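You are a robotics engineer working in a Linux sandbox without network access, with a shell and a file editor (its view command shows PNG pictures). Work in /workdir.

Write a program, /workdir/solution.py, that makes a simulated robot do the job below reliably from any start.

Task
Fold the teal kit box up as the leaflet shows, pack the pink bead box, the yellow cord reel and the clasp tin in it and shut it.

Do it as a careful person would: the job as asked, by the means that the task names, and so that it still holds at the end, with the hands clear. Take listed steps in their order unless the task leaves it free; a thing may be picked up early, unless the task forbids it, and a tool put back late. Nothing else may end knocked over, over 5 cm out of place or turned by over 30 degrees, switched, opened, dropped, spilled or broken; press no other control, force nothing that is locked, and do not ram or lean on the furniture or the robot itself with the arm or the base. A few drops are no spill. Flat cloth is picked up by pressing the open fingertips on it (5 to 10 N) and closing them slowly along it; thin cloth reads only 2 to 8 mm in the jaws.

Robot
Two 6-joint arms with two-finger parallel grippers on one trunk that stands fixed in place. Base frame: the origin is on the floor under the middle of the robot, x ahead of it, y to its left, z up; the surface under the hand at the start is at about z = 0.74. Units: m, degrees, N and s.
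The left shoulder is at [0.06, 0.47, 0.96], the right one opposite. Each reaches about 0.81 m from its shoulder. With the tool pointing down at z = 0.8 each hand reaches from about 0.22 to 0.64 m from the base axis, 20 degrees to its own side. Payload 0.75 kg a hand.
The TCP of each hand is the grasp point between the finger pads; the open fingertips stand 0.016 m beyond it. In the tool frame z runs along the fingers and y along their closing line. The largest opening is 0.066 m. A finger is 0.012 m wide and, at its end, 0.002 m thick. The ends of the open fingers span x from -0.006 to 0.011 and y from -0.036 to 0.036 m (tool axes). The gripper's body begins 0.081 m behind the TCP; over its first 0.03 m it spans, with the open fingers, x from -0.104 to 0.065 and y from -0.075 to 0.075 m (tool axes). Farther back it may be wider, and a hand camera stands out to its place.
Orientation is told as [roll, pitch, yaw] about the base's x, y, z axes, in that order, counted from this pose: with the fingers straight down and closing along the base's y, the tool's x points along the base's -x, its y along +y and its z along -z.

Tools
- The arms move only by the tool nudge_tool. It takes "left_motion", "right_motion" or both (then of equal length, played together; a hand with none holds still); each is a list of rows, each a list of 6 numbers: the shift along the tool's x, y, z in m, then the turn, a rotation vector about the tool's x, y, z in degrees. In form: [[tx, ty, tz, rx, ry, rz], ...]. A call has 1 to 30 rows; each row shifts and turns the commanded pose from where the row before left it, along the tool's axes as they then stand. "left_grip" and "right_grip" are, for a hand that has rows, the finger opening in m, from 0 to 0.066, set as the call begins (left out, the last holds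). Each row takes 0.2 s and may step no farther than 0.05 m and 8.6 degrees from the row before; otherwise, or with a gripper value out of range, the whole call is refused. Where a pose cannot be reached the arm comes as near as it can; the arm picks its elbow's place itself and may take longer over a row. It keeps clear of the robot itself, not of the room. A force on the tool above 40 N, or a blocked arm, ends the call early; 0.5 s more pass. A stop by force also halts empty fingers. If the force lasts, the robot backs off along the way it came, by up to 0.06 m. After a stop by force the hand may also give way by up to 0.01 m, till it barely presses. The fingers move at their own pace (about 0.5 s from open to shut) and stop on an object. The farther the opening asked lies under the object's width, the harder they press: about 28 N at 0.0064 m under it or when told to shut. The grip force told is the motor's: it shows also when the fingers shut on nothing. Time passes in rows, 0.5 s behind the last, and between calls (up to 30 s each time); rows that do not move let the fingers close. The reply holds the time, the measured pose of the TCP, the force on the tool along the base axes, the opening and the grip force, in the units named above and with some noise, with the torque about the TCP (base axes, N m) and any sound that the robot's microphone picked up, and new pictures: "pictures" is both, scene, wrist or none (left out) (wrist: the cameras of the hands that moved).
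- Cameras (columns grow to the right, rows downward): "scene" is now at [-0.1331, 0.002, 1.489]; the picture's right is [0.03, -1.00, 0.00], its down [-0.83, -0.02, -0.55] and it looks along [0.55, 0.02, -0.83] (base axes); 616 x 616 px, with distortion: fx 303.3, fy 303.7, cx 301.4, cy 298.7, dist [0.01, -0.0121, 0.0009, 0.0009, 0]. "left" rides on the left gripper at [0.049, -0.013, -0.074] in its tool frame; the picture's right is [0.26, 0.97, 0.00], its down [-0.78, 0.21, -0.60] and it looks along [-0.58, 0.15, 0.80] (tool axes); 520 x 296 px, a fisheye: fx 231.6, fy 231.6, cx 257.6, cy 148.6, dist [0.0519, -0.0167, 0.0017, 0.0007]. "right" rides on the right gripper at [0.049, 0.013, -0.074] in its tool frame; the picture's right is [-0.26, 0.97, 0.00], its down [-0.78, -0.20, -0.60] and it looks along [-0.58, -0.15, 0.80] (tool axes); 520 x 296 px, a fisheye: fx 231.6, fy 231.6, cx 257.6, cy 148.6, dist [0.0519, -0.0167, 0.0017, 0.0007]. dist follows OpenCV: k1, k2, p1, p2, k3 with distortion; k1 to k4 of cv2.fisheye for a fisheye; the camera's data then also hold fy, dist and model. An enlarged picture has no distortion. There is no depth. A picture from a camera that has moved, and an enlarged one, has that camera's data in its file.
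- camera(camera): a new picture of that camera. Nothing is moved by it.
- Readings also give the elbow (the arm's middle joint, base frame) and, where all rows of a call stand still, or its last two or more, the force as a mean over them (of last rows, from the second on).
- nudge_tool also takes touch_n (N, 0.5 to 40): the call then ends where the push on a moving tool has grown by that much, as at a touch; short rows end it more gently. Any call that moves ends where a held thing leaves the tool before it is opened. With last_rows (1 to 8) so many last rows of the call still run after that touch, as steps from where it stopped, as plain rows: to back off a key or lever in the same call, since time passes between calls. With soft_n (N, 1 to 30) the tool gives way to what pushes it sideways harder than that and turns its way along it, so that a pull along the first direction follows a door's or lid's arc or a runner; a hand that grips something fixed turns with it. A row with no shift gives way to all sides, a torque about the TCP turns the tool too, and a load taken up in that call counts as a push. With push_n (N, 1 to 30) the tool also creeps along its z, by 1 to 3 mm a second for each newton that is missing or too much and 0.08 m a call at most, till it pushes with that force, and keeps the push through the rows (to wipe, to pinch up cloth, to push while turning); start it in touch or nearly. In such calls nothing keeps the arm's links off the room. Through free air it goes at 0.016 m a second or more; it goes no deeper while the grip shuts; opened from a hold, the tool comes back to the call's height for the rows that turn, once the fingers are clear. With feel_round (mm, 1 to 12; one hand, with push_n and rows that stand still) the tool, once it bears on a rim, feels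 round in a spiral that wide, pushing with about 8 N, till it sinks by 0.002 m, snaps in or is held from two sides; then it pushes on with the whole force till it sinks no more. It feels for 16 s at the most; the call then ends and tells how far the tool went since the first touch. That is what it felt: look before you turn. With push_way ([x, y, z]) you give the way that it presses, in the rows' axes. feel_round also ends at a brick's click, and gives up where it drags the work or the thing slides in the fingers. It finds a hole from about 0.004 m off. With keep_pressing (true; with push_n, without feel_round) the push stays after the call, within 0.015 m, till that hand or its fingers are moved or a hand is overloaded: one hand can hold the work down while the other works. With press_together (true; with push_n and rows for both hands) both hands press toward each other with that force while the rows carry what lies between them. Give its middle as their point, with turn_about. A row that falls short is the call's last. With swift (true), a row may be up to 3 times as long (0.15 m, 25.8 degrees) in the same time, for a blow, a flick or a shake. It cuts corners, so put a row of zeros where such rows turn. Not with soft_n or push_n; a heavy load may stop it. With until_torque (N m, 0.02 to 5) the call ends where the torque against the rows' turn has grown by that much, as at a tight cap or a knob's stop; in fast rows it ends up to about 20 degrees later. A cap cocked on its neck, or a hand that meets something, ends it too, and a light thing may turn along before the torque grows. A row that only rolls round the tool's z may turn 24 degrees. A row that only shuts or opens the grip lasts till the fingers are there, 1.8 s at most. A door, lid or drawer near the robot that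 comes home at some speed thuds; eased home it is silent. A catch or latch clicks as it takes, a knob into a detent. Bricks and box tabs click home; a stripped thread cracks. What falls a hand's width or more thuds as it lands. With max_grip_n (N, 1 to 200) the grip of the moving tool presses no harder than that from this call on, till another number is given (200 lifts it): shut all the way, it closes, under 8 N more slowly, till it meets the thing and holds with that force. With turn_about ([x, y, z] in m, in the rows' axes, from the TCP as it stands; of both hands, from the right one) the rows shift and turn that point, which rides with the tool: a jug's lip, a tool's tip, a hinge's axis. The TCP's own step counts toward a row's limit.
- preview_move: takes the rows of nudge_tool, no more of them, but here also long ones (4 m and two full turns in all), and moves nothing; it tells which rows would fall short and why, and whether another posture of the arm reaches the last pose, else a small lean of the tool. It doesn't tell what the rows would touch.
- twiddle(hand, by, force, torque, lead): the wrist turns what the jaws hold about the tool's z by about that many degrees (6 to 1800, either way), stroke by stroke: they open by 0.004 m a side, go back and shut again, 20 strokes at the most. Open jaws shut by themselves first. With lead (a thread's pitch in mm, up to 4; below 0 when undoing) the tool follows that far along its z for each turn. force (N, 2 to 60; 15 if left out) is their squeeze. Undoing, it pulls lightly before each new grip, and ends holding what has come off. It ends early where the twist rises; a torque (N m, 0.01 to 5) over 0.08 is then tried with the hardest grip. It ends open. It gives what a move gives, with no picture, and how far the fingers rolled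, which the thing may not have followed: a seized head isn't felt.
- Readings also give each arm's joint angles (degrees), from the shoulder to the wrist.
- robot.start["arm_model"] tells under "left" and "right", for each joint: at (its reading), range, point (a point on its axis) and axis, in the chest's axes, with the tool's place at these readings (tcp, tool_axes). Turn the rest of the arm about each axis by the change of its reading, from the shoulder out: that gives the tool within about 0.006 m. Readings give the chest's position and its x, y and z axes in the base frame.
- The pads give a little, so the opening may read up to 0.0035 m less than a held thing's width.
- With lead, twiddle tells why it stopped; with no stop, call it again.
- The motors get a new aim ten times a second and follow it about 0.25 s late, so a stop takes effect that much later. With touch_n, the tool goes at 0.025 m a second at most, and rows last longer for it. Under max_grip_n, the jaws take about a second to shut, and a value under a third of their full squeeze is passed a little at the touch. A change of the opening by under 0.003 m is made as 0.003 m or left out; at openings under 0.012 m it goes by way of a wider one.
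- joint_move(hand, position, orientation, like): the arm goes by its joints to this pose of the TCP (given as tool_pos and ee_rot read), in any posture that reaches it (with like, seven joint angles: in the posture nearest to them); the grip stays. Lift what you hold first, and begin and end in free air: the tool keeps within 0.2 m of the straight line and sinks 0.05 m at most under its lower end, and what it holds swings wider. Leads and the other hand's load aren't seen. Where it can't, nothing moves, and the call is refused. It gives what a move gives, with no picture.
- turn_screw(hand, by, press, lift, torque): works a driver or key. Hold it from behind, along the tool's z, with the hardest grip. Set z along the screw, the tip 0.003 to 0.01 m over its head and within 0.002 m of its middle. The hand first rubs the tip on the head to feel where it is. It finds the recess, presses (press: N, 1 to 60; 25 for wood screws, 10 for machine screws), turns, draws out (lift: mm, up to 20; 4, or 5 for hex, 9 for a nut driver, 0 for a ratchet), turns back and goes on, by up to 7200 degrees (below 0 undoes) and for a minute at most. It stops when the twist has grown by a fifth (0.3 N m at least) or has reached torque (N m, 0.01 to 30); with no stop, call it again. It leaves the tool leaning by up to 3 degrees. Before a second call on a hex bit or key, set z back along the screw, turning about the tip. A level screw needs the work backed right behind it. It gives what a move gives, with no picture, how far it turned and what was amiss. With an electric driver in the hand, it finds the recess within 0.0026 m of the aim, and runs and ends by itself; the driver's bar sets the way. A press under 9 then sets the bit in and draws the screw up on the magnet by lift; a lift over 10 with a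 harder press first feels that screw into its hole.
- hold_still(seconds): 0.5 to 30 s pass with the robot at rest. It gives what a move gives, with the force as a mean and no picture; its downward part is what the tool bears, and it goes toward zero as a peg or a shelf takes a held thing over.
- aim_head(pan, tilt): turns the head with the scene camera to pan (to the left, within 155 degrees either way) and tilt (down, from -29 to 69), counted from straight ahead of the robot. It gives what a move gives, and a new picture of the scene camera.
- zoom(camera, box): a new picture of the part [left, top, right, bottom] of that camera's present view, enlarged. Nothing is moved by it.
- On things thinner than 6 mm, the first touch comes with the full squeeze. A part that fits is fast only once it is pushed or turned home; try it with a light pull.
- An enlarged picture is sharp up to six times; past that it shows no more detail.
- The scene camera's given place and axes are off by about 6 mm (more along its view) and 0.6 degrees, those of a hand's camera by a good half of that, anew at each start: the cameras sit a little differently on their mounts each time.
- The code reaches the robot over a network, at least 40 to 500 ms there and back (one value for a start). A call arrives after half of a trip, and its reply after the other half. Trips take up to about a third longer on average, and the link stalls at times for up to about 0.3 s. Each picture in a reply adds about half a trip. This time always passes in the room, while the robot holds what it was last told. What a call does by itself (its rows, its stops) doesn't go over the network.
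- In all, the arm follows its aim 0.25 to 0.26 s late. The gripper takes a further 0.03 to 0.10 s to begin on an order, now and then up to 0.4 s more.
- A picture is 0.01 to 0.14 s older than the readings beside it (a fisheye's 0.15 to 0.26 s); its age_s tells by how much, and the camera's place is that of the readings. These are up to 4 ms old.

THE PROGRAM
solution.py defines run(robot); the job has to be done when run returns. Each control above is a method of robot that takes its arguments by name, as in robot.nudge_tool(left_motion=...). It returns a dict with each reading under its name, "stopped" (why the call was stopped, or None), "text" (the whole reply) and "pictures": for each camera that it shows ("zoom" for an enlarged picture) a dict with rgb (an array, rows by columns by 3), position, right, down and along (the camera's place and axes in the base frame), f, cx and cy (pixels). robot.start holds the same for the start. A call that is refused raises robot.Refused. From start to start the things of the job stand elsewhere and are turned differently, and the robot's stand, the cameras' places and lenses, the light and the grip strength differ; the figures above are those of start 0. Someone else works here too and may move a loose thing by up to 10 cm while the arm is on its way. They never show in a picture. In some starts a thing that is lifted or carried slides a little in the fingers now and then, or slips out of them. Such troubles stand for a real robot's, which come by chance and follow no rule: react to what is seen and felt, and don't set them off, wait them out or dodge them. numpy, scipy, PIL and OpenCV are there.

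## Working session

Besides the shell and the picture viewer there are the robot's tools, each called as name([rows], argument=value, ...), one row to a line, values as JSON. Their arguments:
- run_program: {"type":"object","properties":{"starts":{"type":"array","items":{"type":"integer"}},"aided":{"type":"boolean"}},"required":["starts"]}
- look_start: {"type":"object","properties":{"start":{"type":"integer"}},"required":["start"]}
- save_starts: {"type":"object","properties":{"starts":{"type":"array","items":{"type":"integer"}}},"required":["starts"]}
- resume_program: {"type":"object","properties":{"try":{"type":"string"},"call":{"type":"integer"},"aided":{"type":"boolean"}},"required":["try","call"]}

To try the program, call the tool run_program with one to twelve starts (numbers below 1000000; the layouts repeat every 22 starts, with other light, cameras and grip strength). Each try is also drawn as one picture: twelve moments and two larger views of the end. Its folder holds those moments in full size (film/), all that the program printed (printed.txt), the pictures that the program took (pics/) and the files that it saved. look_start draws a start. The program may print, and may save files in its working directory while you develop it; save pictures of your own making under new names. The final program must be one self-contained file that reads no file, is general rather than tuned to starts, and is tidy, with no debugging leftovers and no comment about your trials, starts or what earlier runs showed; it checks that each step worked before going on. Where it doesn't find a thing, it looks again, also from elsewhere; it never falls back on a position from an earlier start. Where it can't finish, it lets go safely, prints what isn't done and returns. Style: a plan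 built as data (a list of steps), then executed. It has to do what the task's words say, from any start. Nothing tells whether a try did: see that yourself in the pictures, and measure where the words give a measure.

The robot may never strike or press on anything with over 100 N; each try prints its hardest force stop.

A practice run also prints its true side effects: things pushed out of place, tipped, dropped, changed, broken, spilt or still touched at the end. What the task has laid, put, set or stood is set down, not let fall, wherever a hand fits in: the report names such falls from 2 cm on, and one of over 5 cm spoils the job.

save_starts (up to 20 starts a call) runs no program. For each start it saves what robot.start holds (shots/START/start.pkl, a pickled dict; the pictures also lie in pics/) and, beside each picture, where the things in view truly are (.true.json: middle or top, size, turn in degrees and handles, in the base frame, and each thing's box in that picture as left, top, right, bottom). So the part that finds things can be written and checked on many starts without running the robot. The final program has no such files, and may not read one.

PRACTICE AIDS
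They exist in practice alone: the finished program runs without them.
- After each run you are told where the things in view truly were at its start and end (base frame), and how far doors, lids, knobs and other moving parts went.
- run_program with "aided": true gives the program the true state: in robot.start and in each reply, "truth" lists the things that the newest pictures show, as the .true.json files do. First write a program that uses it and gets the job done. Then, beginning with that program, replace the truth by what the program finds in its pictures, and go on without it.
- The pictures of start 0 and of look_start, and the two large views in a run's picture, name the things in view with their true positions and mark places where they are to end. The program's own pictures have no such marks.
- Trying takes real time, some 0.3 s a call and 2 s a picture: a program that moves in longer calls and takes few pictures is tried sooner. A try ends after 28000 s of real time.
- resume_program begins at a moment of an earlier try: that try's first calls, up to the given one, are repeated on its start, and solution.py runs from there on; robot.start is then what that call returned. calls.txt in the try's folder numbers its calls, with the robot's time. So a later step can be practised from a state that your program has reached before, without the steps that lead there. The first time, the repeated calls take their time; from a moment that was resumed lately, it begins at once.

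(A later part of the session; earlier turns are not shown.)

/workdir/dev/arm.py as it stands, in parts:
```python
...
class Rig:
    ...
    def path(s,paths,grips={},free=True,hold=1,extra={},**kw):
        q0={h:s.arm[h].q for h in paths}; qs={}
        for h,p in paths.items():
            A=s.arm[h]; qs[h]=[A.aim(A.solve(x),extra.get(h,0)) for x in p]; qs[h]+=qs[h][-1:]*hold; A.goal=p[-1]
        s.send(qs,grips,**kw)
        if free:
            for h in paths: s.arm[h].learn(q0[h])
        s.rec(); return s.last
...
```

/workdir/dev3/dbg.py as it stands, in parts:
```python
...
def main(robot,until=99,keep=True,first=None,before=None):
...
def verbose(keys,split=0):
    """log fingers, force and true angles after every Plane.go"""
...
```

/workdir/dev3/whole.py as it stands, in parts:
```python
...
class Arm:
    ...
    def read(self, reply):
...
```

run_program(starts=[19,4,5,1,2,6,7,12], aided=true)

```text
start 19: the program ran to its end; ended at 1535 s after 1102 calls; force stops 0; side effects: none; picture: runs/079_start19/film.png
truly, at the start (base frame, m): teal kit box middle [0.316, 0.027, 0.741], turned 148.0 degrees; pink bead box middle [0.469, 0.272, 0.75], turned 26.0 degrees; teal kit box inside top [0.315, 0.025, 0.743], turned 148.0 degrees; yellow cord reel middle [0.544, 0.19, 0.75], turned 179.0 degrees; clasp tin middle [0.366, -0.345, 0.749], turned -89.0 degrees; teal kit box right front ear middle [0.279, 0.182, 0.741], turned to -0.0 degrees (shut 90.0, open 0.0); teal kit box front wall middle [0.375, 0.123, 0.741], turned to -0.0 degrees (shut 90.0, open 0.0); teal kit box wall top middle [0.391, 0.149, 0.741], turned to -0.0 degrees (shut 90.0, open 0.0); teal kit box inner wall middle [0.406, 0.174, 0.741], turned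 to -0.0 degrees (shut 90.0, open 0.0); teal kit box left back ear middle [0.353, -0.128, 0.741], turned to 0.0 degrees (shut 90.0, open 0.0); teal kit box right side middle [0.22, 0.086, 0.741], turned to 0.0 degrees (shut 90.0, open 0.0); teal kit box back wall middle [0.257, -0.07, 0.741], turned to -0.0 degrees (shut 90.0, open 0.0); teal kit box left lid wing middle [0.286, -0.218, 0.741], turned to 0.0 degrees (shut 90.0, open 0.0); teal kit box lid middle [0.2, -0.162, 0.741], turned to -0.0 degrees (shut 90.0, open 0.0); teal kit box left side middle [0.412, -0.032, 0.741], turned to -0.0 degrees (shut 90.0, open 0.0); teal kit box left front ear middle [0.471, 0.064, 0.741], turned to -0.0 degrees (shut 90.0, open 0.0)
truly, at the end (base frame, m): teal kit box middle [0.387, 0.064, 0.741], turned 179.0 degrees; pink bead box middle [0.359, 0.091, 0.753], turned -47.0 degrees; teal kit box inside top [0.387, 0.063, 0.743], turned 179.0 degrees; yellow cord reel middle [0.422, 0.039, 0.753], turned 162.0 degrees; teal kit box wall top middle [0.389, 0.148, 0.794], turned to 92.4 degrees (shut 90.0, open 0.0); resin bangle middle [0.43, -0.83, 0.889], turned 0.0 degrees; teal kit box right front ear middle [0.332, 0.149, 0.768], turned to 89.6 degrees (shut 90.0, open 0.0); teal kit box front wall middle [0.389, 0.151, 0.768], turned to 89.5 degrees (shut 90.0, open 0.0); wooden rod middle [0.375, 0.83, 0.825], turned -90.0 degrees; teal kit box inner wall middle [0.389, 0.144, 0.768], turned to 86.8 degrees (shut 90.0, open 0.0); teal kit box lid flap middle [0.389, 0.139, 0.766], turned to 85.2 degrees (shut 90.0, open 0.0); wooden rod middle [0.375, 0.875, 0.825], turned -90.0 degrees
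truly, parts that move: teal kit box right front ear turns from 90 (shut) to 0 (open) degrees: -0 at the start, -9.4 to 166.8 on the way, 89.6 at the end; teal kit box front wall turns from 90 (shut) to 0 (open) degrees: -0 at the start, -0.2 to 90.8 on the way, 89.5 at the end; teal kit box wall top turns from 90 (shut) to 0 (open) degrees: -0 at the start, -0.1 to 97.3 on the way, 92.4 at the end; teal kit box inner wall turns from 90 (shut) to 0 (open) degrees: -0 at the start, -0 to 108.6 on the way, 86.8 at the end; teal kit box left back ear turns from 90 (shut) to 0 (open) degrees: 0 at the start, -35.5 to 163.7 on the way, 89.5 at the end; teal kit box right side turns from 90 (shut) to 0 (open) degrees: 0 at the start, 0 to 140.7 on the way, 89.7 at the end; teal kit box back wall turns from 90 (shut) to 0 (open) degrees: -0 at the start, -0.6 to 90.5 on the way, 87.7 at the end; teal kit box left lid wing turns from 90 (shut) to 0 (open) degrees: 0 at the start, 0 to 160.5 on the way, 88.9 at the end

start 4: the program ran to its end; ended at 1493 s after 1059 calls; force stops 1, the hardest at 40 N; side effects: none; picture: runs/079_start4/film.png
truly, at the start (base frame, m): teal kit box middle [0.429, 0.093, 0.741], turned 157.0 degrees; pink bead box middle [0.539, 0.351, 0.75], turned 62.0 degrees; teal kit box inside top [0.428, 0.091, 0.743], turned 157.0 degrees; yellow cord reel middle [0.405, 0.453, 0.75], turned 139.0 degrees; clasp tin middle [0.463, -0.356, 0.749], turned -74.0 degrees; teal kit box back wall middle [0.384, -0.011, 0.741], turned to -0.0 degrees (shut 90.0, open 0.0); teal kit box lid middle [0.341, -0.11, 0.741], turned to 0.0 degrees (shut 90.0, open 0.0); teal kit box right back ear middle [0.28, 0.034, 0.741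], turned to 0.0 degrees (shut 90.0, open 0.0); teal kit box right lid wing middle [0.245, -0.073, 0.741], turned to 0.0 degrees (shut 90.0, open 0.0); teal kit box left back ear middle [0.488, -0.055, 0.741], turned to 0.0 degrees (shut 90.0, open 0.0); teal kit box left lid wing middle [0.434, -0.154, 0.741], turned to 0.0 degrees (shut 90.0, open 0.0); teal kit box right side middle [0.325, 0.138, 0.741], turned to 0.0 degrees (shut 90.0, open 0.0); teal kit box inner wall middle [0.497, 0.251, 0.741], turned to -0.0 degrees (shut 90.0, open 0.0); teal kit box wall top middle [0.486, 0.224, 0.741], turned to -0.0 degrees (shut 90.0, open 0.0); teal kit box lid flap middle [0.3, -0.205, 0.741], turned to 0.0 degrees (shut 90.0, open 0.0); teal kit box right front ear middle [0.37, 0.241, 0.741], turned to -0.0 degrees (shut 90.0, open 0.0)
truly, at the end (base frame, m): teal kit box middle [0.4, 0.071, 0.741], turned 179.0 degrees; teal kit box inside top [0.4, 0.069, 0.743], turned 179.0 degrees; yellow cord reel middle [0.433, 0.047, 0.753], turned 85.0 degrees; resin bangle middle [0.53, -0.68, 0.889], turned 0.0 degrees; teal kit box wall top middle [0.401, 0.154, 0.795], turned to 85.5 degrees (shut 90.0, open 0.0); teal kit box right front ear middle [0.343, 0.155, 0.768], turned to 89.6 degrees (shut 90.0, open 0.0); teal kit box front wall middle [0.401, 0.158, 0.768], turned to 89.5 degrees (shut 90.0, open 0.0); teal kit box inner wall middle [0.401, 0.15, 0.769], turned to 93.7 degrees (shut 90.0, open 0.0); teal kit box lid flap middle [0.401, 0.146, 0.766], turned to 85.4 degrees (shut 90.0, open 0.0); resin bangle middle [0.53, -0.82, 0.889], turned 0.0 degrees
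truly, parts that move: teal kit box back wall turns from 90 (shut) to 0 (open) degrees: -0 at the start, -0.3 to 90.5 on the way, 87.7 at the end; teal kit box lid turns from 90 (shut) to 0 (open) degrees: 0 at the start, -1.5 to 94.4 on the way, 94.4 at the end; teal kit box right back ear turns from 90 (shut) to 0 (open) degrees: 0 at the start, -8.5 to 164.8 on the way, 89.6 at the end; teal kit box right lid wing turns from 90 (shut) to 0 (open) degrees: 0 at the start, 0 to 160.7 on the way, 88.7 at the end; teal kit box left back ear turns from 90 (shut) to 0 (open) degrees: 0 at the start, -38.8 to 165.8 on the way, 89.5 at the end; teal kit box left lid wing turns from 90 (shut) to 0 (open) degrees: 0 at the start, 0 to 160.1 on the way, 88.6 at the end; teal kit box right side turns from 90 (shut) to 0 (open) degrees: 0 at the start, 0 to 139.5 on the way, 89.6 at the end; teal kit box inner wall turns from 90 (shut) to 0 (open) degrees: -0 at the start, -0 to 103.7 on the way, 93.7 at the end

start 5: the program ran to its end; ended at 1562 s after 944 calls; force stops 0; side effects: none; picture: runs/079_start5/film.png
truly, at the start (base frame, m): teal kit box middle [0.446, -0.091, 0.741], turned -174.0 degrees; pink bead box middle [0.437, 0.188, 0.75], turned 10.0 degrees; teal kit box inside top [0.447, -0.093, 0.743], turned -174.0 degrees; yellow cord reel middle [0.56, 0.31, 0.75], turned -118.0 degrees; clasp tin middle [0.508, -0.548, 0.749], turned 82.0 degrees; teal kit box right front ear middle [0.323, 0.01, 0.741], turned to -0.0 degrees (shut 90.0, open 0.0); teal kit box inner wall middle [0.429, 0.081, 0.741], turned to -0.0 degrees (shut 90.0, open 0.0); teal kit box wall top middle [0.432, 0.052, 0.741], turned to -0.0 degrees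 (shut 90.0, open 0.0); teal kit box front wall middle [0.435, 0.022, 0.741], turned to -0.0 degrees (shut 90.0, open 0.0); teal kit box right back ear middle [0.345, -0.214, 0.741], turned to 0.0 degrees (shut 90.0, open 0.0); teal kit box back wall middle [0.458, -0.204, 0.741], turned to -0.0 degrees (shut 90.0, open 0.0); teal kit box right side middle [0.334, -0.102, 0.741], turned to 0.0 degrees (shut 90.0, open 0.0); teal kit box right lid wing middle [0.367, -0.325, 0.741], turned to 0.0 degrees (shut 90.0, open 0.0); teal kit box lid middle [0.469, -0.311, 0.741], turned to 0.0 degrees (shut 90.0, open 0.0); teal kit box left front ear middle [0.547, 0.032, 0.741], turned to -0.0 degrees (shut 90.0, open 0.0); teal kit box left back ear middle [0.57, -0.192, 0.741], turned to 0.0 degrees (shut 90.0, open 0.0)
truly, at the end (base frame, m): teal kit box middle [0.407, 0.054, 0.741], turned 178.0 degrees; teal kit box inside top [0.407, 0.052, 0.743], turned 178.0 degrees; yellow cord reel middle [0.44, 0.027, 0.753], turned -155.0 degrees; teal kit box wall top middle [0.41, 0.137, 0.795], turned to 87.2 degrees (shut 90.0, open 0.0); teal kit box right front ear middle [0.352, 0.139, 0.768], turned to 89.6 degrees (shut 90.0, open 0.0); wooden rod middle [0.525, 0.78, 0.825], turned -90.0 degrees; teal kit box front wall middle [0.41, 0.141, 0.768], turned to 89.5 degrees (shut 90.0, open 0.0); teal kit box inner wall middle [0.41, 0.133, 0.769], turned to 92.0 degrees (shut 90.0, open 0.0); teal kit box lid flap middle [0.409, 0.129, 0.766], turned to 85.2 degrees (shut 90.0, open 0.0); wooden rod middle [0.525, 0.825, 0.825], turned -90.0 degrees
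truly, parts that move: teal kit box right front ear turns from 90 (shut) to 0 (open) degrees: -0 at the start, -9.9 to 165.3 on the way, 89.6 at the end; teal kit box inner wall turns from 90 (shut) to 0 (open) degrees: -0 at the start, -0 to 115 on the way, 92 at the end; teal kit box wall top turns from 90 (shut) to 0 (open) degrees: -0 at the start, -0 to 97.2 on the way, 87.2 at the end; teal kit box front wall turns from 90 (shut) to 0 (open) degrees: -0 at the start, -0.2 to 91.2 on the way, 89.5 at the end; teal kit box right back ear turns from 90 (shut) to 0 (open) degrees: 0 at the start, -10.1 to 165.8 on the way, 89.5 at the end; teal kit box back wall turns from 90 (shut) to 0 (open) degrees: -0 at the start, -0.8 to 90.5 on the way, 87.7 at the end; teal kit box right side turns from 90 (shut) to 0 (open) degrees: 0 at the start, 0 to 141.3 on the way, 89.7 at the end; teal kit box right lid wing turns from 90 (shut) to 0 (open) degrees: 0 at the start, 0 to 159.3 on the way, 88.1 at the end

start 1: the program ran to its end; ended at 1356 s after 1016 calls; force stops 0; side effects: none; picture: runs/079_start1/film.png
truly, at the start (base frame, m): teal kit box middle [0.351, -0.028, 0.741], turned -12.0 degrees; pink bead box middle [0.333, 0.405, 0.75], turned -164.0 degrees; teal kit box inside top [0.351, -0.026, 0.743], turned -12.0 degrees; yellow cord reel middle [0.632, 0.269, 0.75], turned -134.0 degrees; clasp tin middle [0.389, -0.368, 0.749], turned 93.0 degrees; teal kit box lid middle [0.395, 0.189, 0.741], turned to 0.0 degrees (shut 90.0, open 0.0); teal kit box lid flap middle [0.416, 0.29, 0.741], turned to 0.0 degrees (shut 90.0, open 0.0); teal kit box left lid wing middle [0.295, 0.213, 0.741], turned to 0.0 degrees (shut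 90.0, open 0.0); teal kit box front wall middle [0.328, -0.139, 0.741], turned to -0.0 degrees (shut 90.0, open 0.0); teal kit box wall top middle [0.322, -0.168, 0.741], turned to -0.0 degrees (shut 90.0, open 0.0); teal kit box right lid wing middle [0.496, 0.172, 0.741], turned to 0.0 degrees (shut 90.0, open 0.0); teal kit box inner wall middle [0.316, -0.197, 0.741], turned to -0.0 degrees (shut 90.0, open 0.0); teal kit box back wall middle [0.374, 0.083, 0.741], turned to -0.0 degrees (shut 90.0, open 0.0); teal kit box right front ear middle [0.439, -0.161, 0.741], turned to -0.0 degrees (shut 90.0, open 0.0); teal kit box left front ear middle [0.218, -0.116, 0.741], turned to -0.0 degrees (shut 90.0, open 0.0); teal kit box left back ear middle [0.263, 0.105, 0.741], turned to 0.0 degrees (shut 90.0, open 0.0)
truly, at the end (base frame, m): teal kit box middle [0.395, -0.057, 0.741], turned 2.0 degrees; teal kit box inside top [0.395, -0.055, 0.743], turned 2.0 degrees; yellow cord reel middle [0.428, -0.079, 0.753], turned -128.0 degrees; clasp tin middle [0.365, -0.1, 0.752], turned 143.0 degrees; resin bangle middle [0.48, -0.78, 0.889], turned 0.0 degrees; teal kit box wall top middle [0.398, -0.14, 0.795], turned to 86.9 degrees (shut 90.0, open 0.0); teal kit box left front ear middle [0.341, -0.142, 0.768], turned to 89.6 degrees (shut 90.0, open 0.0); teal kit box front wall middle [0.398, -0.143, 0.768], turned to 89.5 degrees (shut 90.0, open 0.0); teal kit box inner wall middle [0.398, -0.136, 0.769], turned to 92.3 degrees (shut 90.0, open 0.0); teal kit box lid flap middle [0.398, -0.132, 0.769], turned to 86.1 degrees (shut 90.0, open 0.0)
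truly, parts that move: teal kit box lid turns from 90 (shut) to 0 (open) degrees: 0 at the start, -2.1 to 93.7 on the way, 93.7 at the end; teal kit box lid flap turns from 90 (shut) to 0 (open) degrees: 0 at the start, 0 to 135.4 on the way, 86.1 at the end; teal kit box left lid wing turns from 90 (shut) to 0 (open) degrees: 0 at the start, 0 to 163.9 on the way, 89.7 at the end; teal kit box front wall turns from 90 (shut) to 0 (open) degrees: -0 at the start, -0.2 to 90.6 on the way, 89.5 at the end; teal kit box wall top turns from 90 (shut) to 0 (open) degrees: -0 at the start, -0 to 98.2 on the way, 86.9 at the end; teal kit box right lid wing turns from 90 (shut) to 0 (open) degrees: 0 at the start, 0 to 161.8 on the way, 88 at the end; teal kit box inner wall turns from 90 (shut) to 0 (open) degrees: -0 at the start, -0 to 110 on the way, 92.3 at the end; teal kit box back wall turns from 90 (shut) to 0 (open) degrees: -0 at the start, -0.6 to 90.5 on the way, 87.7 at the end

start 2: the program ran to its end; ended at 1489 s after 1010 calls; force stops 2, the hardest at 43 N; side effects: none; picture: runs/079_start2/film.png
truly, at the start (base frame, m): teal kit box middle [0.38, 0.095, 0.741], turned 177.0 degrees; pink bead box middle [0.36, 0.435, 0.75], turned 171.0 degrees; teal kit box inside top [0.38, 0.094, 0.743], turned 177.0 degrees; yellow cord reel middle [0.619, 0.251, 0.75], turned 124.0 degrees; clasp tin middle [0.365, -0.405, 0.749], turned -60.0 degrees; teal kit box back wall middle [0.373, -0.018, 0.741], turned to -0.0 degrees (shut 90.0, open 0.0); teal kit box lid middle [0.367, -0.125, 0.741], turned to 0.0 degrees (shut 90.0, open 0.0); teal kit box right back ear middle [0.26, -0.01, 0.741], turned to 0.0 degrees (shut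 90.0, open 0.0); teal kit box right lid wing middle [0.265, -0.123, 0.741], turned to 0.0 degrees (shut 90.0, open 0.0); teal kit box left lid wing middle [0.469, -0.135, 0.741], turned to 0.0 degrees (shut 90.0, open 0.0); teal kit box left back ear middle [0.486, -0.023, 0.741], turned to 0.0 degrees (shut 90.0, open 0.0); teal kit box lid flap middle [0.361, -0.229, 0.741], turned to 0.0 degrees (shut 90.0, open 0.0); teal kit box right side middle [0.267, 0.102, 0.741], turned to -0.0 degrees (shut 90.0, open 0.0); teal kit box wall top middle [0.388, 0.238, 0.741], turned to -0.0 degrees (shut 90.0, open 0.0); teal kit box front wall middle [0.386, 0.209, 0.741], turned to -0.0 degrees (shut 90.0, open 0.0); teal kit box inner wall middle [0.389, 0.268, 0.741], turned to -0.0 degrees (shut 90.0, open 0.0)
truly, at the end (base frame, m): teal kit box middle [0.391, 0.075, 0.741], turned -178.0 degrees; teal kit box inside top [0.391, 0.073, 0.743], turned -178.0 degrees; resin bangle middle [0.53, -0.73, 0.889], turned 0.0 degrees; teal kit box wall top middle [0.389, 0.158, 0.794], turned to 91.5 degrees (shut 90.0, open 0.0); teal kit box right front ear middle [0.331, 0.156, 0.768], turned to 89.6 degrees (shut 90.0, open 0.0); teal kit box front wall middle [0.388, 0.162, 0.768], turned to 89.5 degrees (shut 90.0, open 0.0); teal kit box inner wall middle [0.389, 0.154, 0.768], turned to 87.8 degrees (shut 90.0, open 0.0); teal kit box lid flap middle [0.389, 0.151, 0.766], turned to 87.8 degrees (shut 90.0, open 0.0)
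truly, parts that move: teal kit box back wall turns from 90 (shut) to 0 (open) degrees: -0 at the start, -0.7 to 90.5 on the way, 90 at the end; teal kit box lid turns from 90 (shut) to 0 (open) degrees: 0 at the start, -1.6 to 92.4 on the way, 92.4 at the end; teal kit box right back ear turns from 90 (shut) to 0 (open) degrees: 0 at the start, -11.8 to 167.9 on the way, 89.6 at the end; teal kit box right lid wing turns from 90 (shut) to 0 (open) degrees: 0 at the start, 0 to 158.8 on the way, 88.1 at the end; teal kit box left lid wing turns from 90 (shut) to 0 (open) degrees: 0 at the start, 0 to 157.5 on the way, 88.1 at the end; teal kit box left back ear turns from 90 (shut) to 0 (open) degrees: 0 at the start, -31.9 to 163.9 on the way, 89.6 at the end; teal kit box lid flap turns from 90 (shut) to 0 (open) degrees: 0 at the start, 0 to 131.2 on the way, 87.8 at the end; teal kit box right side turns from 90 (shut) to 0 (open) degrees: -0 at the start, -0 to 142.1 on the way, 89.7 at the end

start 6: the program ran to its end; ended at 1442 s after 948 calls; force stops 0; side effects: none; picture: runs/079_start6/film.png
truly, at the start (base frame, m): teal kit box middle [0.462, 0.085, 0.741], turned -170.0 degrees; pink bead box middle [0.641, 0.409, 0.75], turned 170.0 degrees; teal kit box inside top [0.462, 0.084, 0.743], turned -170.0 degrees; yellow cord reel middle [0.652, 0.222, 0.75], turned 30.0 degrees; clasp tin middle [0.5, -0.32, 0.749], turned 111.0 degrees; teal kit box right back ear middle [0.37, -0.045, 0.741], turned to 0.0 degrees (shut 90.0, open 0.0); teal kit box inner wall middle [0.431, 0.255, 0.741], turned to -0.0 degrees (shut 90.0, open 0.0); teal kit box wall top middle [0.436, 0.226, 0.741], turned to -0.0 degrees (shut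 90.0, open 0.0); teal kit box right lid wing middle [0.401, -0.154, 0.741], turned to 0.0 degrees (shut 90.0, open 0.0); teal kit box front wall middle [0.442, 0.197, 0.741], turned to -0.0 degrees (shut 90.0, open 0.0); teal kit box right side middle [0.35, 0.065, 0.741], turned to -0.0 degrees (shut 90.0, open 0.0); teal kit box back wall middle [0.482, -0.026, 0.741], turned to -0.0 degrees (shut 90.0, open 0.0); teal kit box right front ear middle [0.331, 0.176, 0.741], turned to -0.0 degrees (shut 90.0, open 0.0); teal kit box left front ear middle [0.553, 0.216, 0.741], turned to -0.0 degrees (shut 90.0, open 0.0); teal kit box lid middle [0.501, -0.132, 0.741], turned to 0.0 degrees (shut 90.0, open 0.0); teal kit box left side middle [0.573, 0.105, 0.741], turned to -0.0 degrees (shut 90.0, open 0.0)
truly, at the end (base frame, m): teal kit box middle [0.409, 0.066, 0.741], turned 179.0 degrees; teal kit box inside top [0.409, 0.064, 0.743], turned 179.0 degrees; yellow cord reel middle [0.379, 0.016, 0.753], turned -43.0 degrees; teal kit box wall top middle [0.411, 0.149, 0.795], turned to 89.1 degrees (shut 90.0, open 0.0); teal kit box right front ear middle [0.354, 0.151, 0.768], turned to 89.6 degrees (shut 90.0, open 0.0); teal kit box front wall middle [0.411, 0.153, 0.768], turned to 89.5 degrees (shut 90.0, open 0.0); teal kit box inner wall middle [0.411, 0.146, 0.768], turned to 90.1 degrees (shut 90.0, open 0.0); resin bangle middle [0.58, -0.78, 0.889], turned 0.0 degrees; teal kit box lid flap middle [0.411, 0.141, 0.766], turned to 85.2 degrees (shut 90.0, open 0.0)
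truly, parts that move: teal kit box right back ear turns from 90 (shut) to 0 (open) degrees: 0 at the start, -12.4 to 164.9 on the way, 89.5 at the end; teal kit box inner wall turns from 90 (shut) to 0 (open) degrees: -0 at the start, -0 to 111.5 on the way, 90.1 at the end; teal kit box wall top turns from 90 (shut) to 0 (open) degrees: -0 at the start, -0.2 to 97.9 on the way, 89.1 at the end; teal kit box right lid wing turns from 90 (shut) to 0 (open) degrees: 0 at the start, 0 to 160.7 on the way, 89.6 at the end; teal kit box front wall turns from 90 (shut) to 0 (open) degrees: -0 at the start, -0.2 to 91 on the way, 89.5 at the end; teal kit box right side turns from 90 (shut) to 0 (open) degrees: -0 at the start, -0 to 142.3 on the way, 89.9 at the end; teal kit box back wall turns from 90 (shut) to 0 (open) degrees: -0 at the start, -0.5 to 90.5 on the way, 87.8 at the end; teal kit box right front ear turns from 90 (shut) to 0 (open) degrees: -0 at the start, -12.2 to 166.5 on the way, 89.6 at the end

start 7: the program ran to its end; ended at 1717 s after 1323 calls; force stops 0; side effects: none; picture: runs/079_start7/film.png
truly, at the start (base frame, m): teal kit box middle [0.493, 0.036, 0.741], turned -179.0 degrees; pink bead box middle [0.445, 0.3, 0.75], turned 83.0 degrees; teal kit box inside top [0.493, 0.034, 0.743], turned -179.0 degrees; yellow cord reel middle [0.688, 0.299, 0.75], turned 67.0 degrees; clasp tin middle [0.388, -0.459, 0.749], turned -107.0 degrees; teal kit box right lid wing middle [0.396, -0.191, 0.741], turned to 0.0 degrees (shut 90.0, open 0.0); teal kit box right back ear middle [0.383, -0.079, 0.741], turned to 0.0 degrees (shut 90.0, open 0.0); teal kit box lid middle [0.498, -0.186, 0.741], turned to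 0.0 degrees (shut 90.0, open 0.0); teal kit box back wall middle [0.496, -0.078, 0.741], turned to -0.0 degrees (shut 90.0, open 0.0); teal kit box right front ear middle [0.377, 0.146, 0.741], turned to -0.0 degrees (shut 90.0, open 0.0); teal kit box inner wall middle [0.489, 0.208, 0.741], turned to -0.0 degrees (shut 90.0, open 0.0); teal kit box wall top middle [0.489, 0.179, 0.741], turned to -0.0 degrees (shut 90.0, open 0.0); teal kit box lid flap middle [0.501, -0.289, 0.741], turned to 0.0 degrees (shut 90.0, open 0.0); teal kit box front wall middle [0.49, 0.149, 0.741], turned to -0.0 degrees (shut 90.0, open 0.0); teal kit box right side middle [0.38, 0.033, 0.741], turned to -0.0 degrees (shut 90.0, open 0.0); teal kit box left lid wing middle [0.601, -0.187, 0.741], turned to 0.0 degrees (shut 90.0, open 0.0)
truly, at the end (base frame, m): teal kit box middle [0.409, 0.056, 0.741], turned 178.0 degrees; teal kit box inside top [0.409, 0.054, 0.743], turned 178.0 degrees; yellow cord reel middle [0.446, 0.024, 0.753], turned 32.0 degrees; teal kit box wall top middle [0.412, 0.14, 0.795], turned to 80.3 degrees (shut 90.0, open 0.0); teal kit box right front ear middle [0.355, 0.142, 0.768], turned to 89.6 degrees (shut 90.0, open 0.0); teal kit box front wall middle [0.412, 0.143, 0.768], turned to 89.5 degrees (shut 90.0, open 0.0); teal kit box inner wall middle [0.412, 0.136, 0.77], turned to 98.8 degrees (shut 90.0, open 0.0); teal kit box lid flap middle [0.412, 0.131, 0.767], turned to 85.8 degrees (shut 90.0, open 0.0)
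truly, parts that move: teal kit box right lid wing turns from 90 (shut) to 0 (open) degrees: 0 at the start, 0 to 157.6 on the way, 88 at the end; teal kit box right back ear turns from 90 (shut) to 0 (open) degrees: 0 at the start, -5.4 to 166.9 on the way, 89.6 at the end; teal kit box lid turns from 90 (shut) to 0 (open) degrees: 0 at the start, -1.8 to 94 on the way, 94 at the end; teal kit box back wall turns from 90 (shut) to 0 (open) degrees: -0 at the start, -0.8 to 90.5 on the way, 87.7 at the end; teal kit box right front ear turns from 90 (shut) to 0 (open) degrees: -0 at the start, -5.4 to 164.7 on the way, 89.6 at the end; teal kit box inner wall turns from 90 (shut) to 0 (open) degrees: -0 at the start, -0 to 118.7 on the way, 98.8 at the end; teal kit box wall top turns from 90 (shut) to 0 (open) degrees: -0 at the start, -0.8 to 97 on the way, 80.3 at the end; teal kit box lid flap turns from 90 (shut) to 0 (open) degrees: 0 at the start, 0 to 129.4 on the way, 85.8 at the end

start 12: the program ran to its end; ended at 1627 s after 1013 calls; force stops 1, the hardest at 40 N; side effects: none; picture: runs/079_start12/film.png
truly, at the start (base frame, m): teal kit box middle [0.396, -0.041, 0.741], turned 175.0 degrees; pink bead box middle [0.558, 0.284, 0.75], turned -122.0 degrees; teal kit box inside top [0.395, -0.043, 0.743], turned 175.0 degrees; yellow cord reel middle [0.307, 0.268, 0.75], turned -45.0 degrees; clasp tin middle [0.39, -0.469, 0.749], turned 48.0 degrees; teal kit box right front ear middle [0.293, 0.081, 0.741], turned to -0.0 degrees (shut 90.0, open 0.0); teal kit box wall top middle [0.408, 0.102, 0.741], turned to -0.0 degrees (shut 90.0, open 0.0); teal kit box front wall middle [0.406, 0.072, 0.741], turned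 to -0.0 degrees (shut 90.0, open 0.0); teal kit box inner wall middle [0.411, 0.131, 0.741], turned to -0.0 degrees (shut 90.0, open 0.0); teal kit box right side middle [0.283, -0.031, 0.741], turned to -0.0 degrees (shut 90.0, open 0.0); teal kit box right back ear middle [0.273, -0.143, 0.741], turned to 0.0 degrees (shut 90.0, open 0.0); teal kit box back wall middle [0.386, -0.154, 0.741], turned to -0.0 degrees (shut 90.0, open 0.0); teal kit box left front ear middle [0.518, 0.061, 0.741], turned to -0.0 degrees (shut 90.0, open 0.0); teal kit box right lid wing middle [0.274, -0.256, 0.741], turned to 0.0 degrees (shut 90.0, open 0.0); teal kit box lid middle [0.376, -0.261, 0.741], turned to 0.0 degrees (shut 90.0, open 0.0); teal kit box left side middle [0.508, -0.051, 0.741], turned to -0.0 degrees (shut 90.0, open 0.0)
truly, at the end (base frame, m): teal kit box middle [0.399, 0.085, 0.741], turned -177.0 degrees; pink bead box middle [0.369, 0.108, 0.753], turned 137.0 degrees; teal kit box inside top [0.399, 0.083, 0.743], turned -177.0 degrees; yellow cord reel middle [0.434, 0.057, 0.753], turned -79.0 degrees; clasp tin middle [0.367, 0.029, 0.752], turned 120.0 degrees; wooden rod middle [0.425, 0.78, 0.825], turned -90.0 degrees; teal kit box wall top middle [0.395, 0.168, 0.794], turned to 91.6 degrees (shut 90.0, open 0.0); teal kit box right front ear middle [0.337, 0.165, 0.768], turned to 89.6 degrees (shut 90.0, open 0.0); teal kit box front wall middle [0.395, 0.172, 0.768], turned to 89.5 degrees (shut 90.0, open 0.0); teal kit box inner wall middle [0.395, 0.164, 0.768], turned to 87.6 degrees (shut 90.0, open 0.0); wooden rod middle [0.425, 0.825, 0.825], turned -90.0 degrees; rod stand middle [0.425, 0.825, 0.753], turned -90.0 degrees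; teal kit box lid flap middle [0.401, 0.043, 0.936], turned to 75.6 degrees (shut 90.0, open 0.0); wooden rod middle [0.425, 0.87, 0.825], turned -90.0 degrees
truly, parts that move: teal kit box right front ear turns from 90 (shut) to 0 (open) degrees: -0 at the start, -9.4 to 167 on the way, 89.6 at the end; teal kit box wall top turns from 90 (shut) to 0 (open) degrees: -0 at the start, -5 to 98.1 on the way, 91.6 at the end; teal kit box front wall turns from 90 (shut) to 0 (open) degrees: -0 at the start, -2.2 to 90.8 on the way, 89.5 at the end; teal kit box inner wall turns from 90 (shut) to 0 (open) degrees: -0 at the start, -0 to 100.7 on the way, 87.6 at the end; teal kit box right side turns from 90 (shut) to 0 (open) degrees: -0 at the start, -0 to 141.3 on the way, 89.4 at the end; teal kit box right back ear turns from 90 (shut) to 0 (open) degrees: 0 at the start, -9.6 to 166.1 on the way, 88 at the end; teal kit box back wall turns from 90 (shut) to 0 (open) degrees: -0 at the start, -0.6 to 90.5 on the way, 53.1 at the end; teal kit box left front ear turns from 90 (shut) to 0 (open) degrees: -0 at the start, -27.3 to 162.9 on the way, 89.6 at the end
```

```bash
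cd /workdir && sed -i "s/                    for n,a,b in re.findall/XX/" dev/s; python3 - <<'E'
s=open('dev/s').read()
s=s.replace("for n,a,b in re.findall(r'(\\w+)=(-?\\d+)(?:\\((-?\\d+)\\))?',l): cur+=","for n,a,b in re.findall(r'(\\w+)=(-?\\d+)(?:\\((-?\\d+)\\))?',l):\n                    if n in ('wt','iw') and not cur.startswith((' |2:',' |9:')): continue\n                    cur+=")
open('dev/s','w').write(s)
E
dev/s 079
```

```text
079_start1 #1017 t=1356 real=775 |0: e2,-2 [21 37 50 83 ]  |1: wl wr |2: F -0 3 6 18 |3: F 0 8 24 38 69 |4: 0 0 0 8 24 36 65 75 F 75 81 |5: 84 ffe-18(-7) fbe-18(-7) 88 |6: LEFT 85 87 80 84 |7: F 86 89 81 84 |8: |9: 44 wt8(1) iw13(20) LEFT LEFT clk |10: 0 12 33 56 70 88 |11: 0 11 31 51 73 90 |12: F 1 10 29 53 72 |13: 10 |14: wl |15: wl |16: wr wr wr |17: F F mf1.00 mf0.94 |end:
079_start12 #907 t=1455 real=764 |0: e2,-6 [43 52 61 85]  |1: wl wl |2: F -0 4 16 |3: F 0 8 24 37 66 |4: 0 <#242 stopped in row 1 (left hand): the force on the tool passed its li> !! stopped in row 1 (left hand): the force on the tool passed its limit !! F F 7 23 36 68 78 |5: F 86 ffe-18(-10) fbe-18(-10) |6: LEFT 86 90 79 89 |7: F 86 88 79 88 |8: |9: 46 18 LEFT clk |10: fw4(0) nbe90(77) 2 nbe90(77) 13 nbe90(77) 33 nbe90(77) 58 nbe90(77) 73 nbe90(77) 86 nbe90(77) 89 nbe90(77) |11: nbe90(77) 1 nbe90(77) 11 nbe90(77) 32 nbe90(77) 65 nbe90(77) 86 nbe90(77) 90 |12: 1 nbe90(77) 10 nbe90(77) 30 nbe90(77) 57 nbe90(77) 71 nbe90(77) |13: bw10(6) nbe90(83) |14: wl |15: wl |16: wr !! the clasp tin is not in the fingers!! E1,-3,-0 F wr |17: E1,10,2 F E2,-4,0 !! the lid does not go down!! E3,-34,-0 F F F mf0.56 mf0.77 !! the lid does not stay down between the sides!! F F F mf0.56 mf0.77 !! the lid does not stay down between the sides!! F F F mf0.56 mf0.79 !! the lid does not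 stay down between the sides!! GAVE UP
079_start19 #1103 t=1535 real=873 |0: e2,-0 [30 47 52 85]  |1: wl wl wr |2: F F 0 4 16 |3: F 0 8 23 37 65 |4: F 0 7 21 33 64 71 F 71 LEFT 78 |5: F 85 ffe-18(-10) fbe-18(-10) 88 |6: F 87 85 79 86 |7: F 86 85 78 86 |8: |9: 45 wt8(3) iw15(19) LEFT clk |10: F fw5(0) fw10(5) 27 52 69 88 90 |11: F 0 10 30 56 70 85 89 |12: F 1 9 flap33(29) 70 nbe89(85) |13: 10 |14: wl |15: wl !! the yellow cord reel is not in the fingers!! F wl |16: wr |17: F E-1,-3,0 F mf0.98 mf0.94 |end:
079_start2 #895 t=1336 real=728 |0: e3,-1 [45 56 62 85 ]  |1: wl wr |2: F 0 5 5 18 |3: F 0 8 24 38 66 |4: 0 <#252 stopped in row 1 (left hand): the force on the tool passed its li> !! stopped in row 1 (left hand): the force on the tool passed its limit !! F 8 24 37 66 77 |5: 87 ffe-18(-13) fbe-18(-13) |6: 87 86 77 86 |7: F 84 85 77 87 |8: |9: 45 wt8(1) iw16(21) clk |10: 0 fw12(7) 29 52 68 85 87 |11: F 1 10 30 56 71 87 <#730 stopped in row 1 (right hand): the force on the tool passed its l> !! stopped in row 1 (right hand): the force on the tool passed its limit!! F |12: F 1 10 31 69 |13: 10 |14: wl |15: wl |16: wr |17: F E0,-4,0 !! the lid does not go down!! !! the box is nowhere to be seen!! !! the box is nowhere to be seen!! !! the box is nowhere to be seen!! GAVE UP
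079_start4 #1060 t=1493 real=815 |0: e0,3 [37 50 60 80]  |1: wr |2: F F -0 5 14 |3: F 0 7 20 34 64 |4: 0 0 <#273 stopped in row 1 (left hand): the force on the tool passed its li> !! stopped in row 1 (left hand): the force on the tool passed its limit !! F 0 8 24 36 65 74 76 |5: F 85 ffe-18(-8) fbe-18(-8) 89 |6: 87 85 76 87 |7: F 87 86 77 88 |8: |9: 45 17 LEFT clk |10: fw5(0) nbe89(81) 0 nbe89(81) fw12(7) nbe89(81) 28 nbe89(81) 55 nbe89(81) 71 nbe89(81) 86 nbe89(81) 89 nbe89(81) |11: F nbe89(81) 0 nbe89(81) 11 nbe89(81) 31 LEFT nbe89(81) 68 nbe89(81) 86 nbe89(81) 89 |12: F 1 nbe89(81) 10 nbe89(81) 30 nbe89(81) LEFT 66 nbe89(81) |13: 10 |14: wl |15: wl |16: wr |17: F E-1,-5,0 F mf0.98 mf0.93 |end:
079_start5 #945 t=1562 real=839 |0: e-1,2 [45 59 65 84]  |1: wl wl |2: F F 0 4 13 23 |3: 0 8 24 37 66 |4: F 0 10 27 40 67 79 |5: 87 ffe-18(-11) fbe-18(-11) |6: 86 91 79 87 |7: F 86 86 80 87 |8: |9: 45 wt8(3) 24 LEFT LEFT LEFT clk |10: 1 nbe88(78) 12 nbe88(78) 30 nbe88(78) 54 nbe88(78) 72 nbe88(78) 87 nbe88(78) F 87 nbe88(78) 89 nbe88(78) |11: nbe88(78) 1 nbe88(78) 13 nbe88(78) 32 nbe88(78) 67 nbe88(78) 88 |12: F 1 nbe88(78) 12 nbe88(78) 31 nbe88(78) 69 nbe88(78) |13: 6 nbe88(83) |14: wl |15: wl |16: wr |17: E-1,6,2 F E-1,-4,0 F mf0.90 mf0.88 |end:
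079_start6 #949 t=1442 real=782 |0: e-4,-5 [49 64 69 92]  |1: wr |2: F 0 5 7 19 |3: F 0 8 24 37 68 |4: 0 9 24 36 68 80 |5: 86 ffe-18(-10) fbe-18(-10) |6: 86 88 80 86 |7: F 86 88 81 86 |8: |9: 45 wt8(1) iw15(21) LEFT LEFT clk |10: 0 12 32 38 F 38 68 86 90 |11: F 1 13 33 67 85 90 |12: 1 11 31 68 |13: 10 |14: wl |15: wl wl !! the yellow cord reel lies just out of reach!! F wl |16: wr |17: F F mf0.85 mf0.88 |end:
079_start7 #1324 t=1716 real=950 |0: e2,5 [12 40 54 87]  |1: wl |2: F -0 3 4 6 13 20 |3: 0 8 22 F 22 34 F F fs38(34) 68 |4: 0 7 20 26 33 34 35 36 37 38 62 68 74 !! the near side springs back to 73 degrees!! F F 73 76 |5: 81 ffe-18(-0) fbe-18(-0) 86 ffe-18(-9) fbe-18(-10) 88 ffe-18(-12) fbe-18(-13) |6: 86 84 76 84 |7: F 85 86 77 88 |8: |9: 4 wt8(-1) iw14(20) !! the front wall did not come up!! F 5 wt8(0) iw15(20) !! the front wall did not come up!! F 42 wt8(1) iw17(21) clk |10: 0 1 13 33 56 71 88 F 88 91 |11: 1 12 32 66 85 88 |12: F 1 10 29 68 |13: 9 !! the lid does not stay off the table!! F 12 |14: wl |15: wl |16: wr |17: F E-0,-4,0 F mf0.98 mf0.95 |end:
```

```bash
cd /workdir && grep -A22 "shut the lid #" runs/079_start12/log.txt | cut -c1-200; grep -A14 "shut the lid #" runs/079_start2/log.txt | cut -c1-200; for s in 1 4 5 6 7 19; do grep -A8 "shut the lid #" runs/079_start$s/log.txt | grep "lid=[56]" | cut -c1-160; done; ls runs/079_start12/pics/*.png | sed 's/.*\///' | sort -n | tail -22 | tr '\n' ' '; ls runs/079_start12/film
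```

```text
=== 17 shut the lid #907 t=1455 real=764
   find #909 [394.6  65.9   1.6] err [2.6 4.7 1.6] wt=90(80) iw=90(100) lid=0(10)
   look 80 #910 [395.4  55.2  -0.4] err [ 3.4 -6.  -0.4] wt=90(80) iw=90(100) bw=30 lid=8(10)
   look 77 #915 [396.2  55.9   0. ] err [ 3.8 -5.7 -0.3] wt=90(85) iw=90(94)
   look 43 #929 [394.7  57.    0.6] err [ 3.4 -9.7 -0.4] lid=58(58)
## trouble (shut the lid): the lid does not go down
   find #961 [403.6  45.4   2.1] err [  4.6 -39.3  -0.6]
   find #963 [402.4  80.2   2. ] err [ 3.4 -4.5 -0.7] flap=86(76)
   look 51 #964 [402.4  77.6   2. ] err [ 3.4 -7.1 -0.7] bw=88 lid=92 flap=86(76)
   find #976 [402.4  80.5   2. ] err [ 3.4 -4.3 -0.7] flap=86(76)
   misfit 0.56
   misfit 0.77
## trouble (shut the lid): the lid does not stay down between the sides
   find #980 [402.4  80.5   2. ] err [ 3.4 -4.2 -0.7] flap=86(76)
   find #982 [402.4  80.5   2. ] err [ 3.3 -4.3 -0.7] flap=86(76)
   look 52 #983 [402.4  77.7   2. ] err [ 3.4 -7.  -0.6] bw=88 lid=92 flap=86(76)
   find #994 [402.2  80.6   2.1] err [ 3.2 -4.1 -0.6] flap=86(76)
   misfit 0.56
   misfit 0.77
## trouble (shut the lid): the lid does not stay down between the sides
   find #998 [402.2  80.9   2.1] err [ 3.1 -3.8 -0.6] flap=86(76)
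   find #1000 [402.2  80.7   2.1] err [ 3.2 -4.1 -0.6] flap=86(76)
   look 51 #1001 [402.2  77.9   2.1] err [ 3.2 -6.8 -0.6] bw=88 lid=92 flap=86(76)
=== 17 shut the lid #895 t=1336 real=728
   find #897 [395.1  61.8   0.6] err [ 3.1 -1.5 -0.1] wt=90(82) iw=90(97)
   look 85 #898 [395.   61.3   0.4] err [ 3.  -2.  -0.3] wt=90(82) iw=90(97) bw=32 lid=-1(-1)
   look 86 #903 [395.4  62.4   0.8] err [ 3.2 -2.  -0. ] wt=90(84) iw=90(95)
   look 45 #918 [394.1  64.3   1.5] err [ 3.1 -5.4  0.2] lid=58(58)
## trouble (shut the lid): the lid does not go down
## trouble (shut the lid): the box is nowhere to be seen
## trouble (shut the lid): the box is nowhere to be seen
## trouble (shut the lid): the box is nowhere to be seen
GAVE UP
   look 51 #984 [395.7 -62.7 181.3] err [ 0.7 -2.3 -0.7] lid=53(52)
   look 44 #1027 [399.4  72.7   0.5] err [-0.6 -1.3  0.5] wt=90(86) lid=54(54)
   look 80 #893 [405.7  55.5  -1.1] err [-1.3  0.8  0.2] wt=90(77) iw=90(102) bw=31 lid=5(7)
   look 43 #912 [405.2  56.4  -0.5] err [-2.1 -2.6  0.5] lid=57(57)
   look 55 #916 [405.   63.6  -1. ] err [-4.  -3.7 -0.3] lid=60(59)
   look 46 #1291 [408.5  58.1  -1.1] err [1.5 0.5 0.2] wt=90(80) iw=90(99) lid=54(54) fbe=86(90)
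   look 47 #1070 [389.2  63.   -0.6] err [ 1.2 -3.7  0.7] lid=55(55) fbe=85(90)
993_zoom.png 1024_zoom.png 1025_zoom.png 1026_zoom.png 1027_zoom.png 1028_zoom.png 1039_zoom.png 1040_zoom.png 1044_zoom.png 1045_zoom.png 1046_zoom.png 1047_zoom.png 1048_zoom.png 1058_zoom.png 1059_zoom.png 1062_zoom.png 1063_zoom.png 1064_zoom.png 1065_zoom.png 1066_zoom.png 1076_zoom.png 1077_zoom.png 00_0s.png
01_42s.png
02_89s.png
03_146s.png
04_233s.png
05_378s.png
06_575s.png
07_710s.png
08_886s.png
09_1091s.png
10_1344s.png
11_1627s.png
```

```bash
cd /workdir && python3 - <<'E'
import glob,cv2,numpy as np,re
def last(run,idx):
    f=sorted(glob.glob(f'runs/{run}/pics/*.png'),key=lambda p:int(re.findall(r'(\d+)_\w+\.png',p)[0])); print([p.split('/')[-1] for p in f[-26:]]); return [cv2.resize(cv2.imread(f[i]),(500,500)) for i in idx]
a=last('079_start12',[-23,-22,-18]); b=last('079_start2',[-29,-28,-27])
cv2.imwrite('tmp/a.png',np.vstack([np.hstack(a),np.hstack(b)]))
E
```

```text
['971_zoom.png', '972_zoom.png', '973_zoom.png', '978_zoom.png', '993_zoom.png', '1024_zoom.png', '1025_zoom.png', '1026_zoom.png', '1027_zoom.png', '1028_zoom.png', '1039_zoom.png', '1040_zoom.png', '1044_zoom.png', '1045_zoom.png', '1046_zoom.png', '1047_zoom.png', '1048_zoom.png', '1058_zoom.png', '1059_zoom.png', '1062_zoom.png', '1063_zoom.png', '1064_zoom.png', '1065_zoom.png', '1066_zoom.png', '1076_zoom.png', '1077_zoom.png']
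['1013_left.png', '1015_left.png', '1017_left.png', '1019_left.png', '1022_right.png', '1024_right.png', '1026_right.png', '1028_right.png', '1032_zoom.png', '1035_left.png', '1037_left.png', '1039_left.png', '1041_left.png', '1044_right.png', '1046_right.png', '1048_right.png', '1050_right.png', '1054_zoom.png', '1056_left.png', '1058_left.png', '1060_left.png', '1062_left.png', '1065_right.png', '1067_right.png', '1069_right.png', '1071_right.png']
```

View /workdir/tmp/a.png

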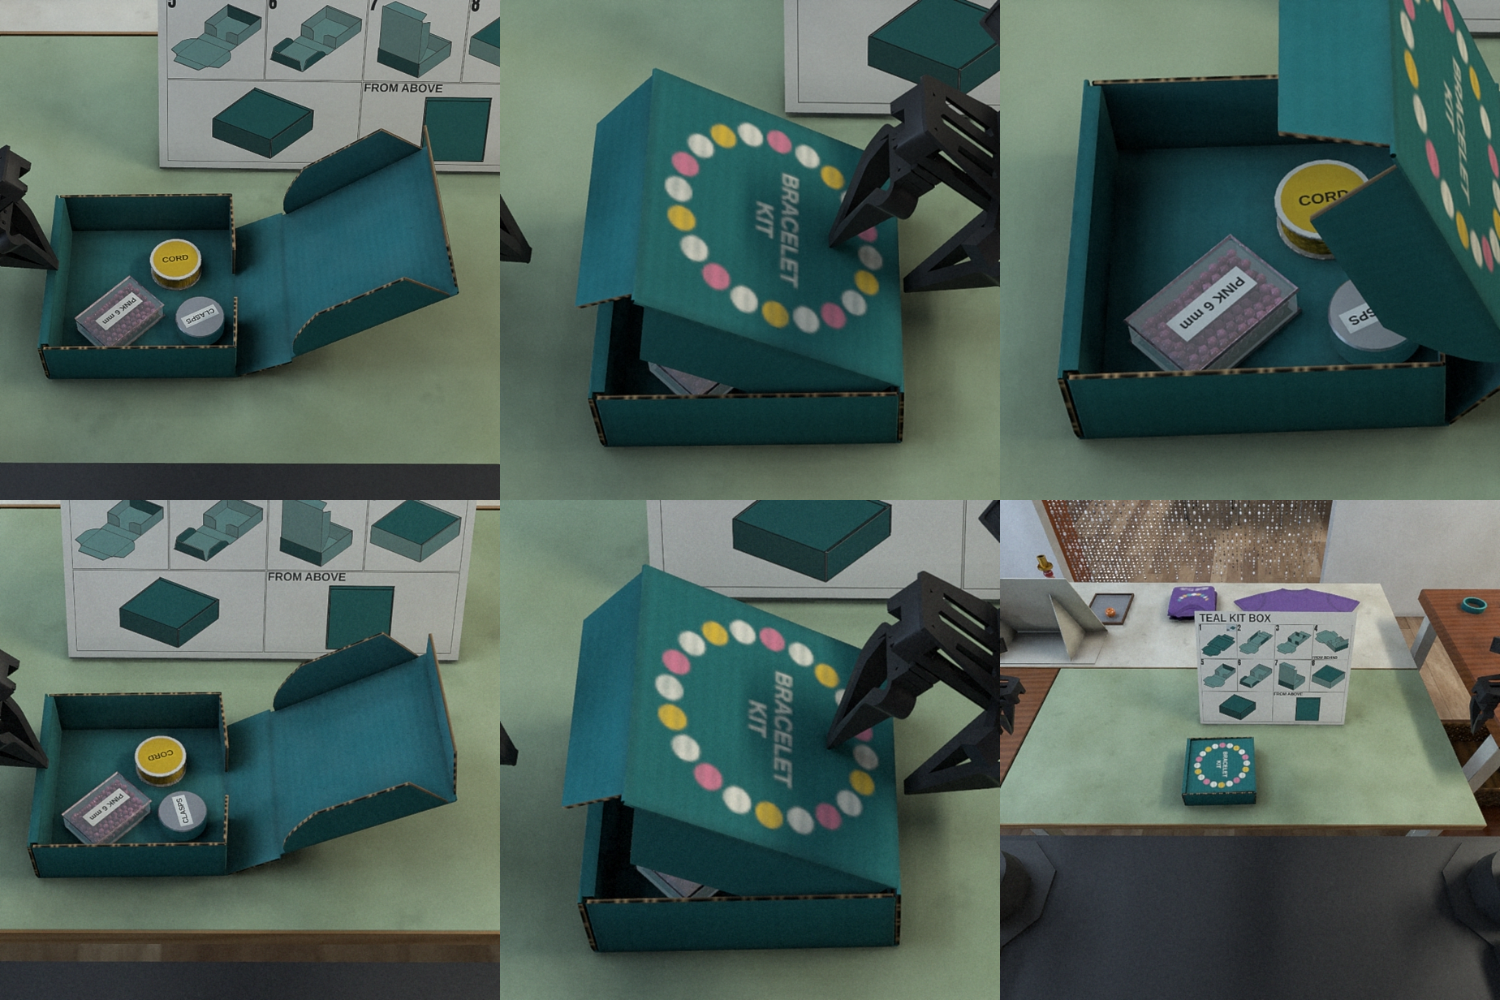

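```bash
cd /workdir && cat > solution.py <<'E'
import sys; sys.path.insert(0,'/workdir/dev3')
import dbg
def run(robot):
    dbg.W.ATTEMPTS=1; dbg.verbose(['back wall','lid','lid flap','left lid wing','right lid wing'])
    dbg.main(robot)
E
```

```text
(no output)
```

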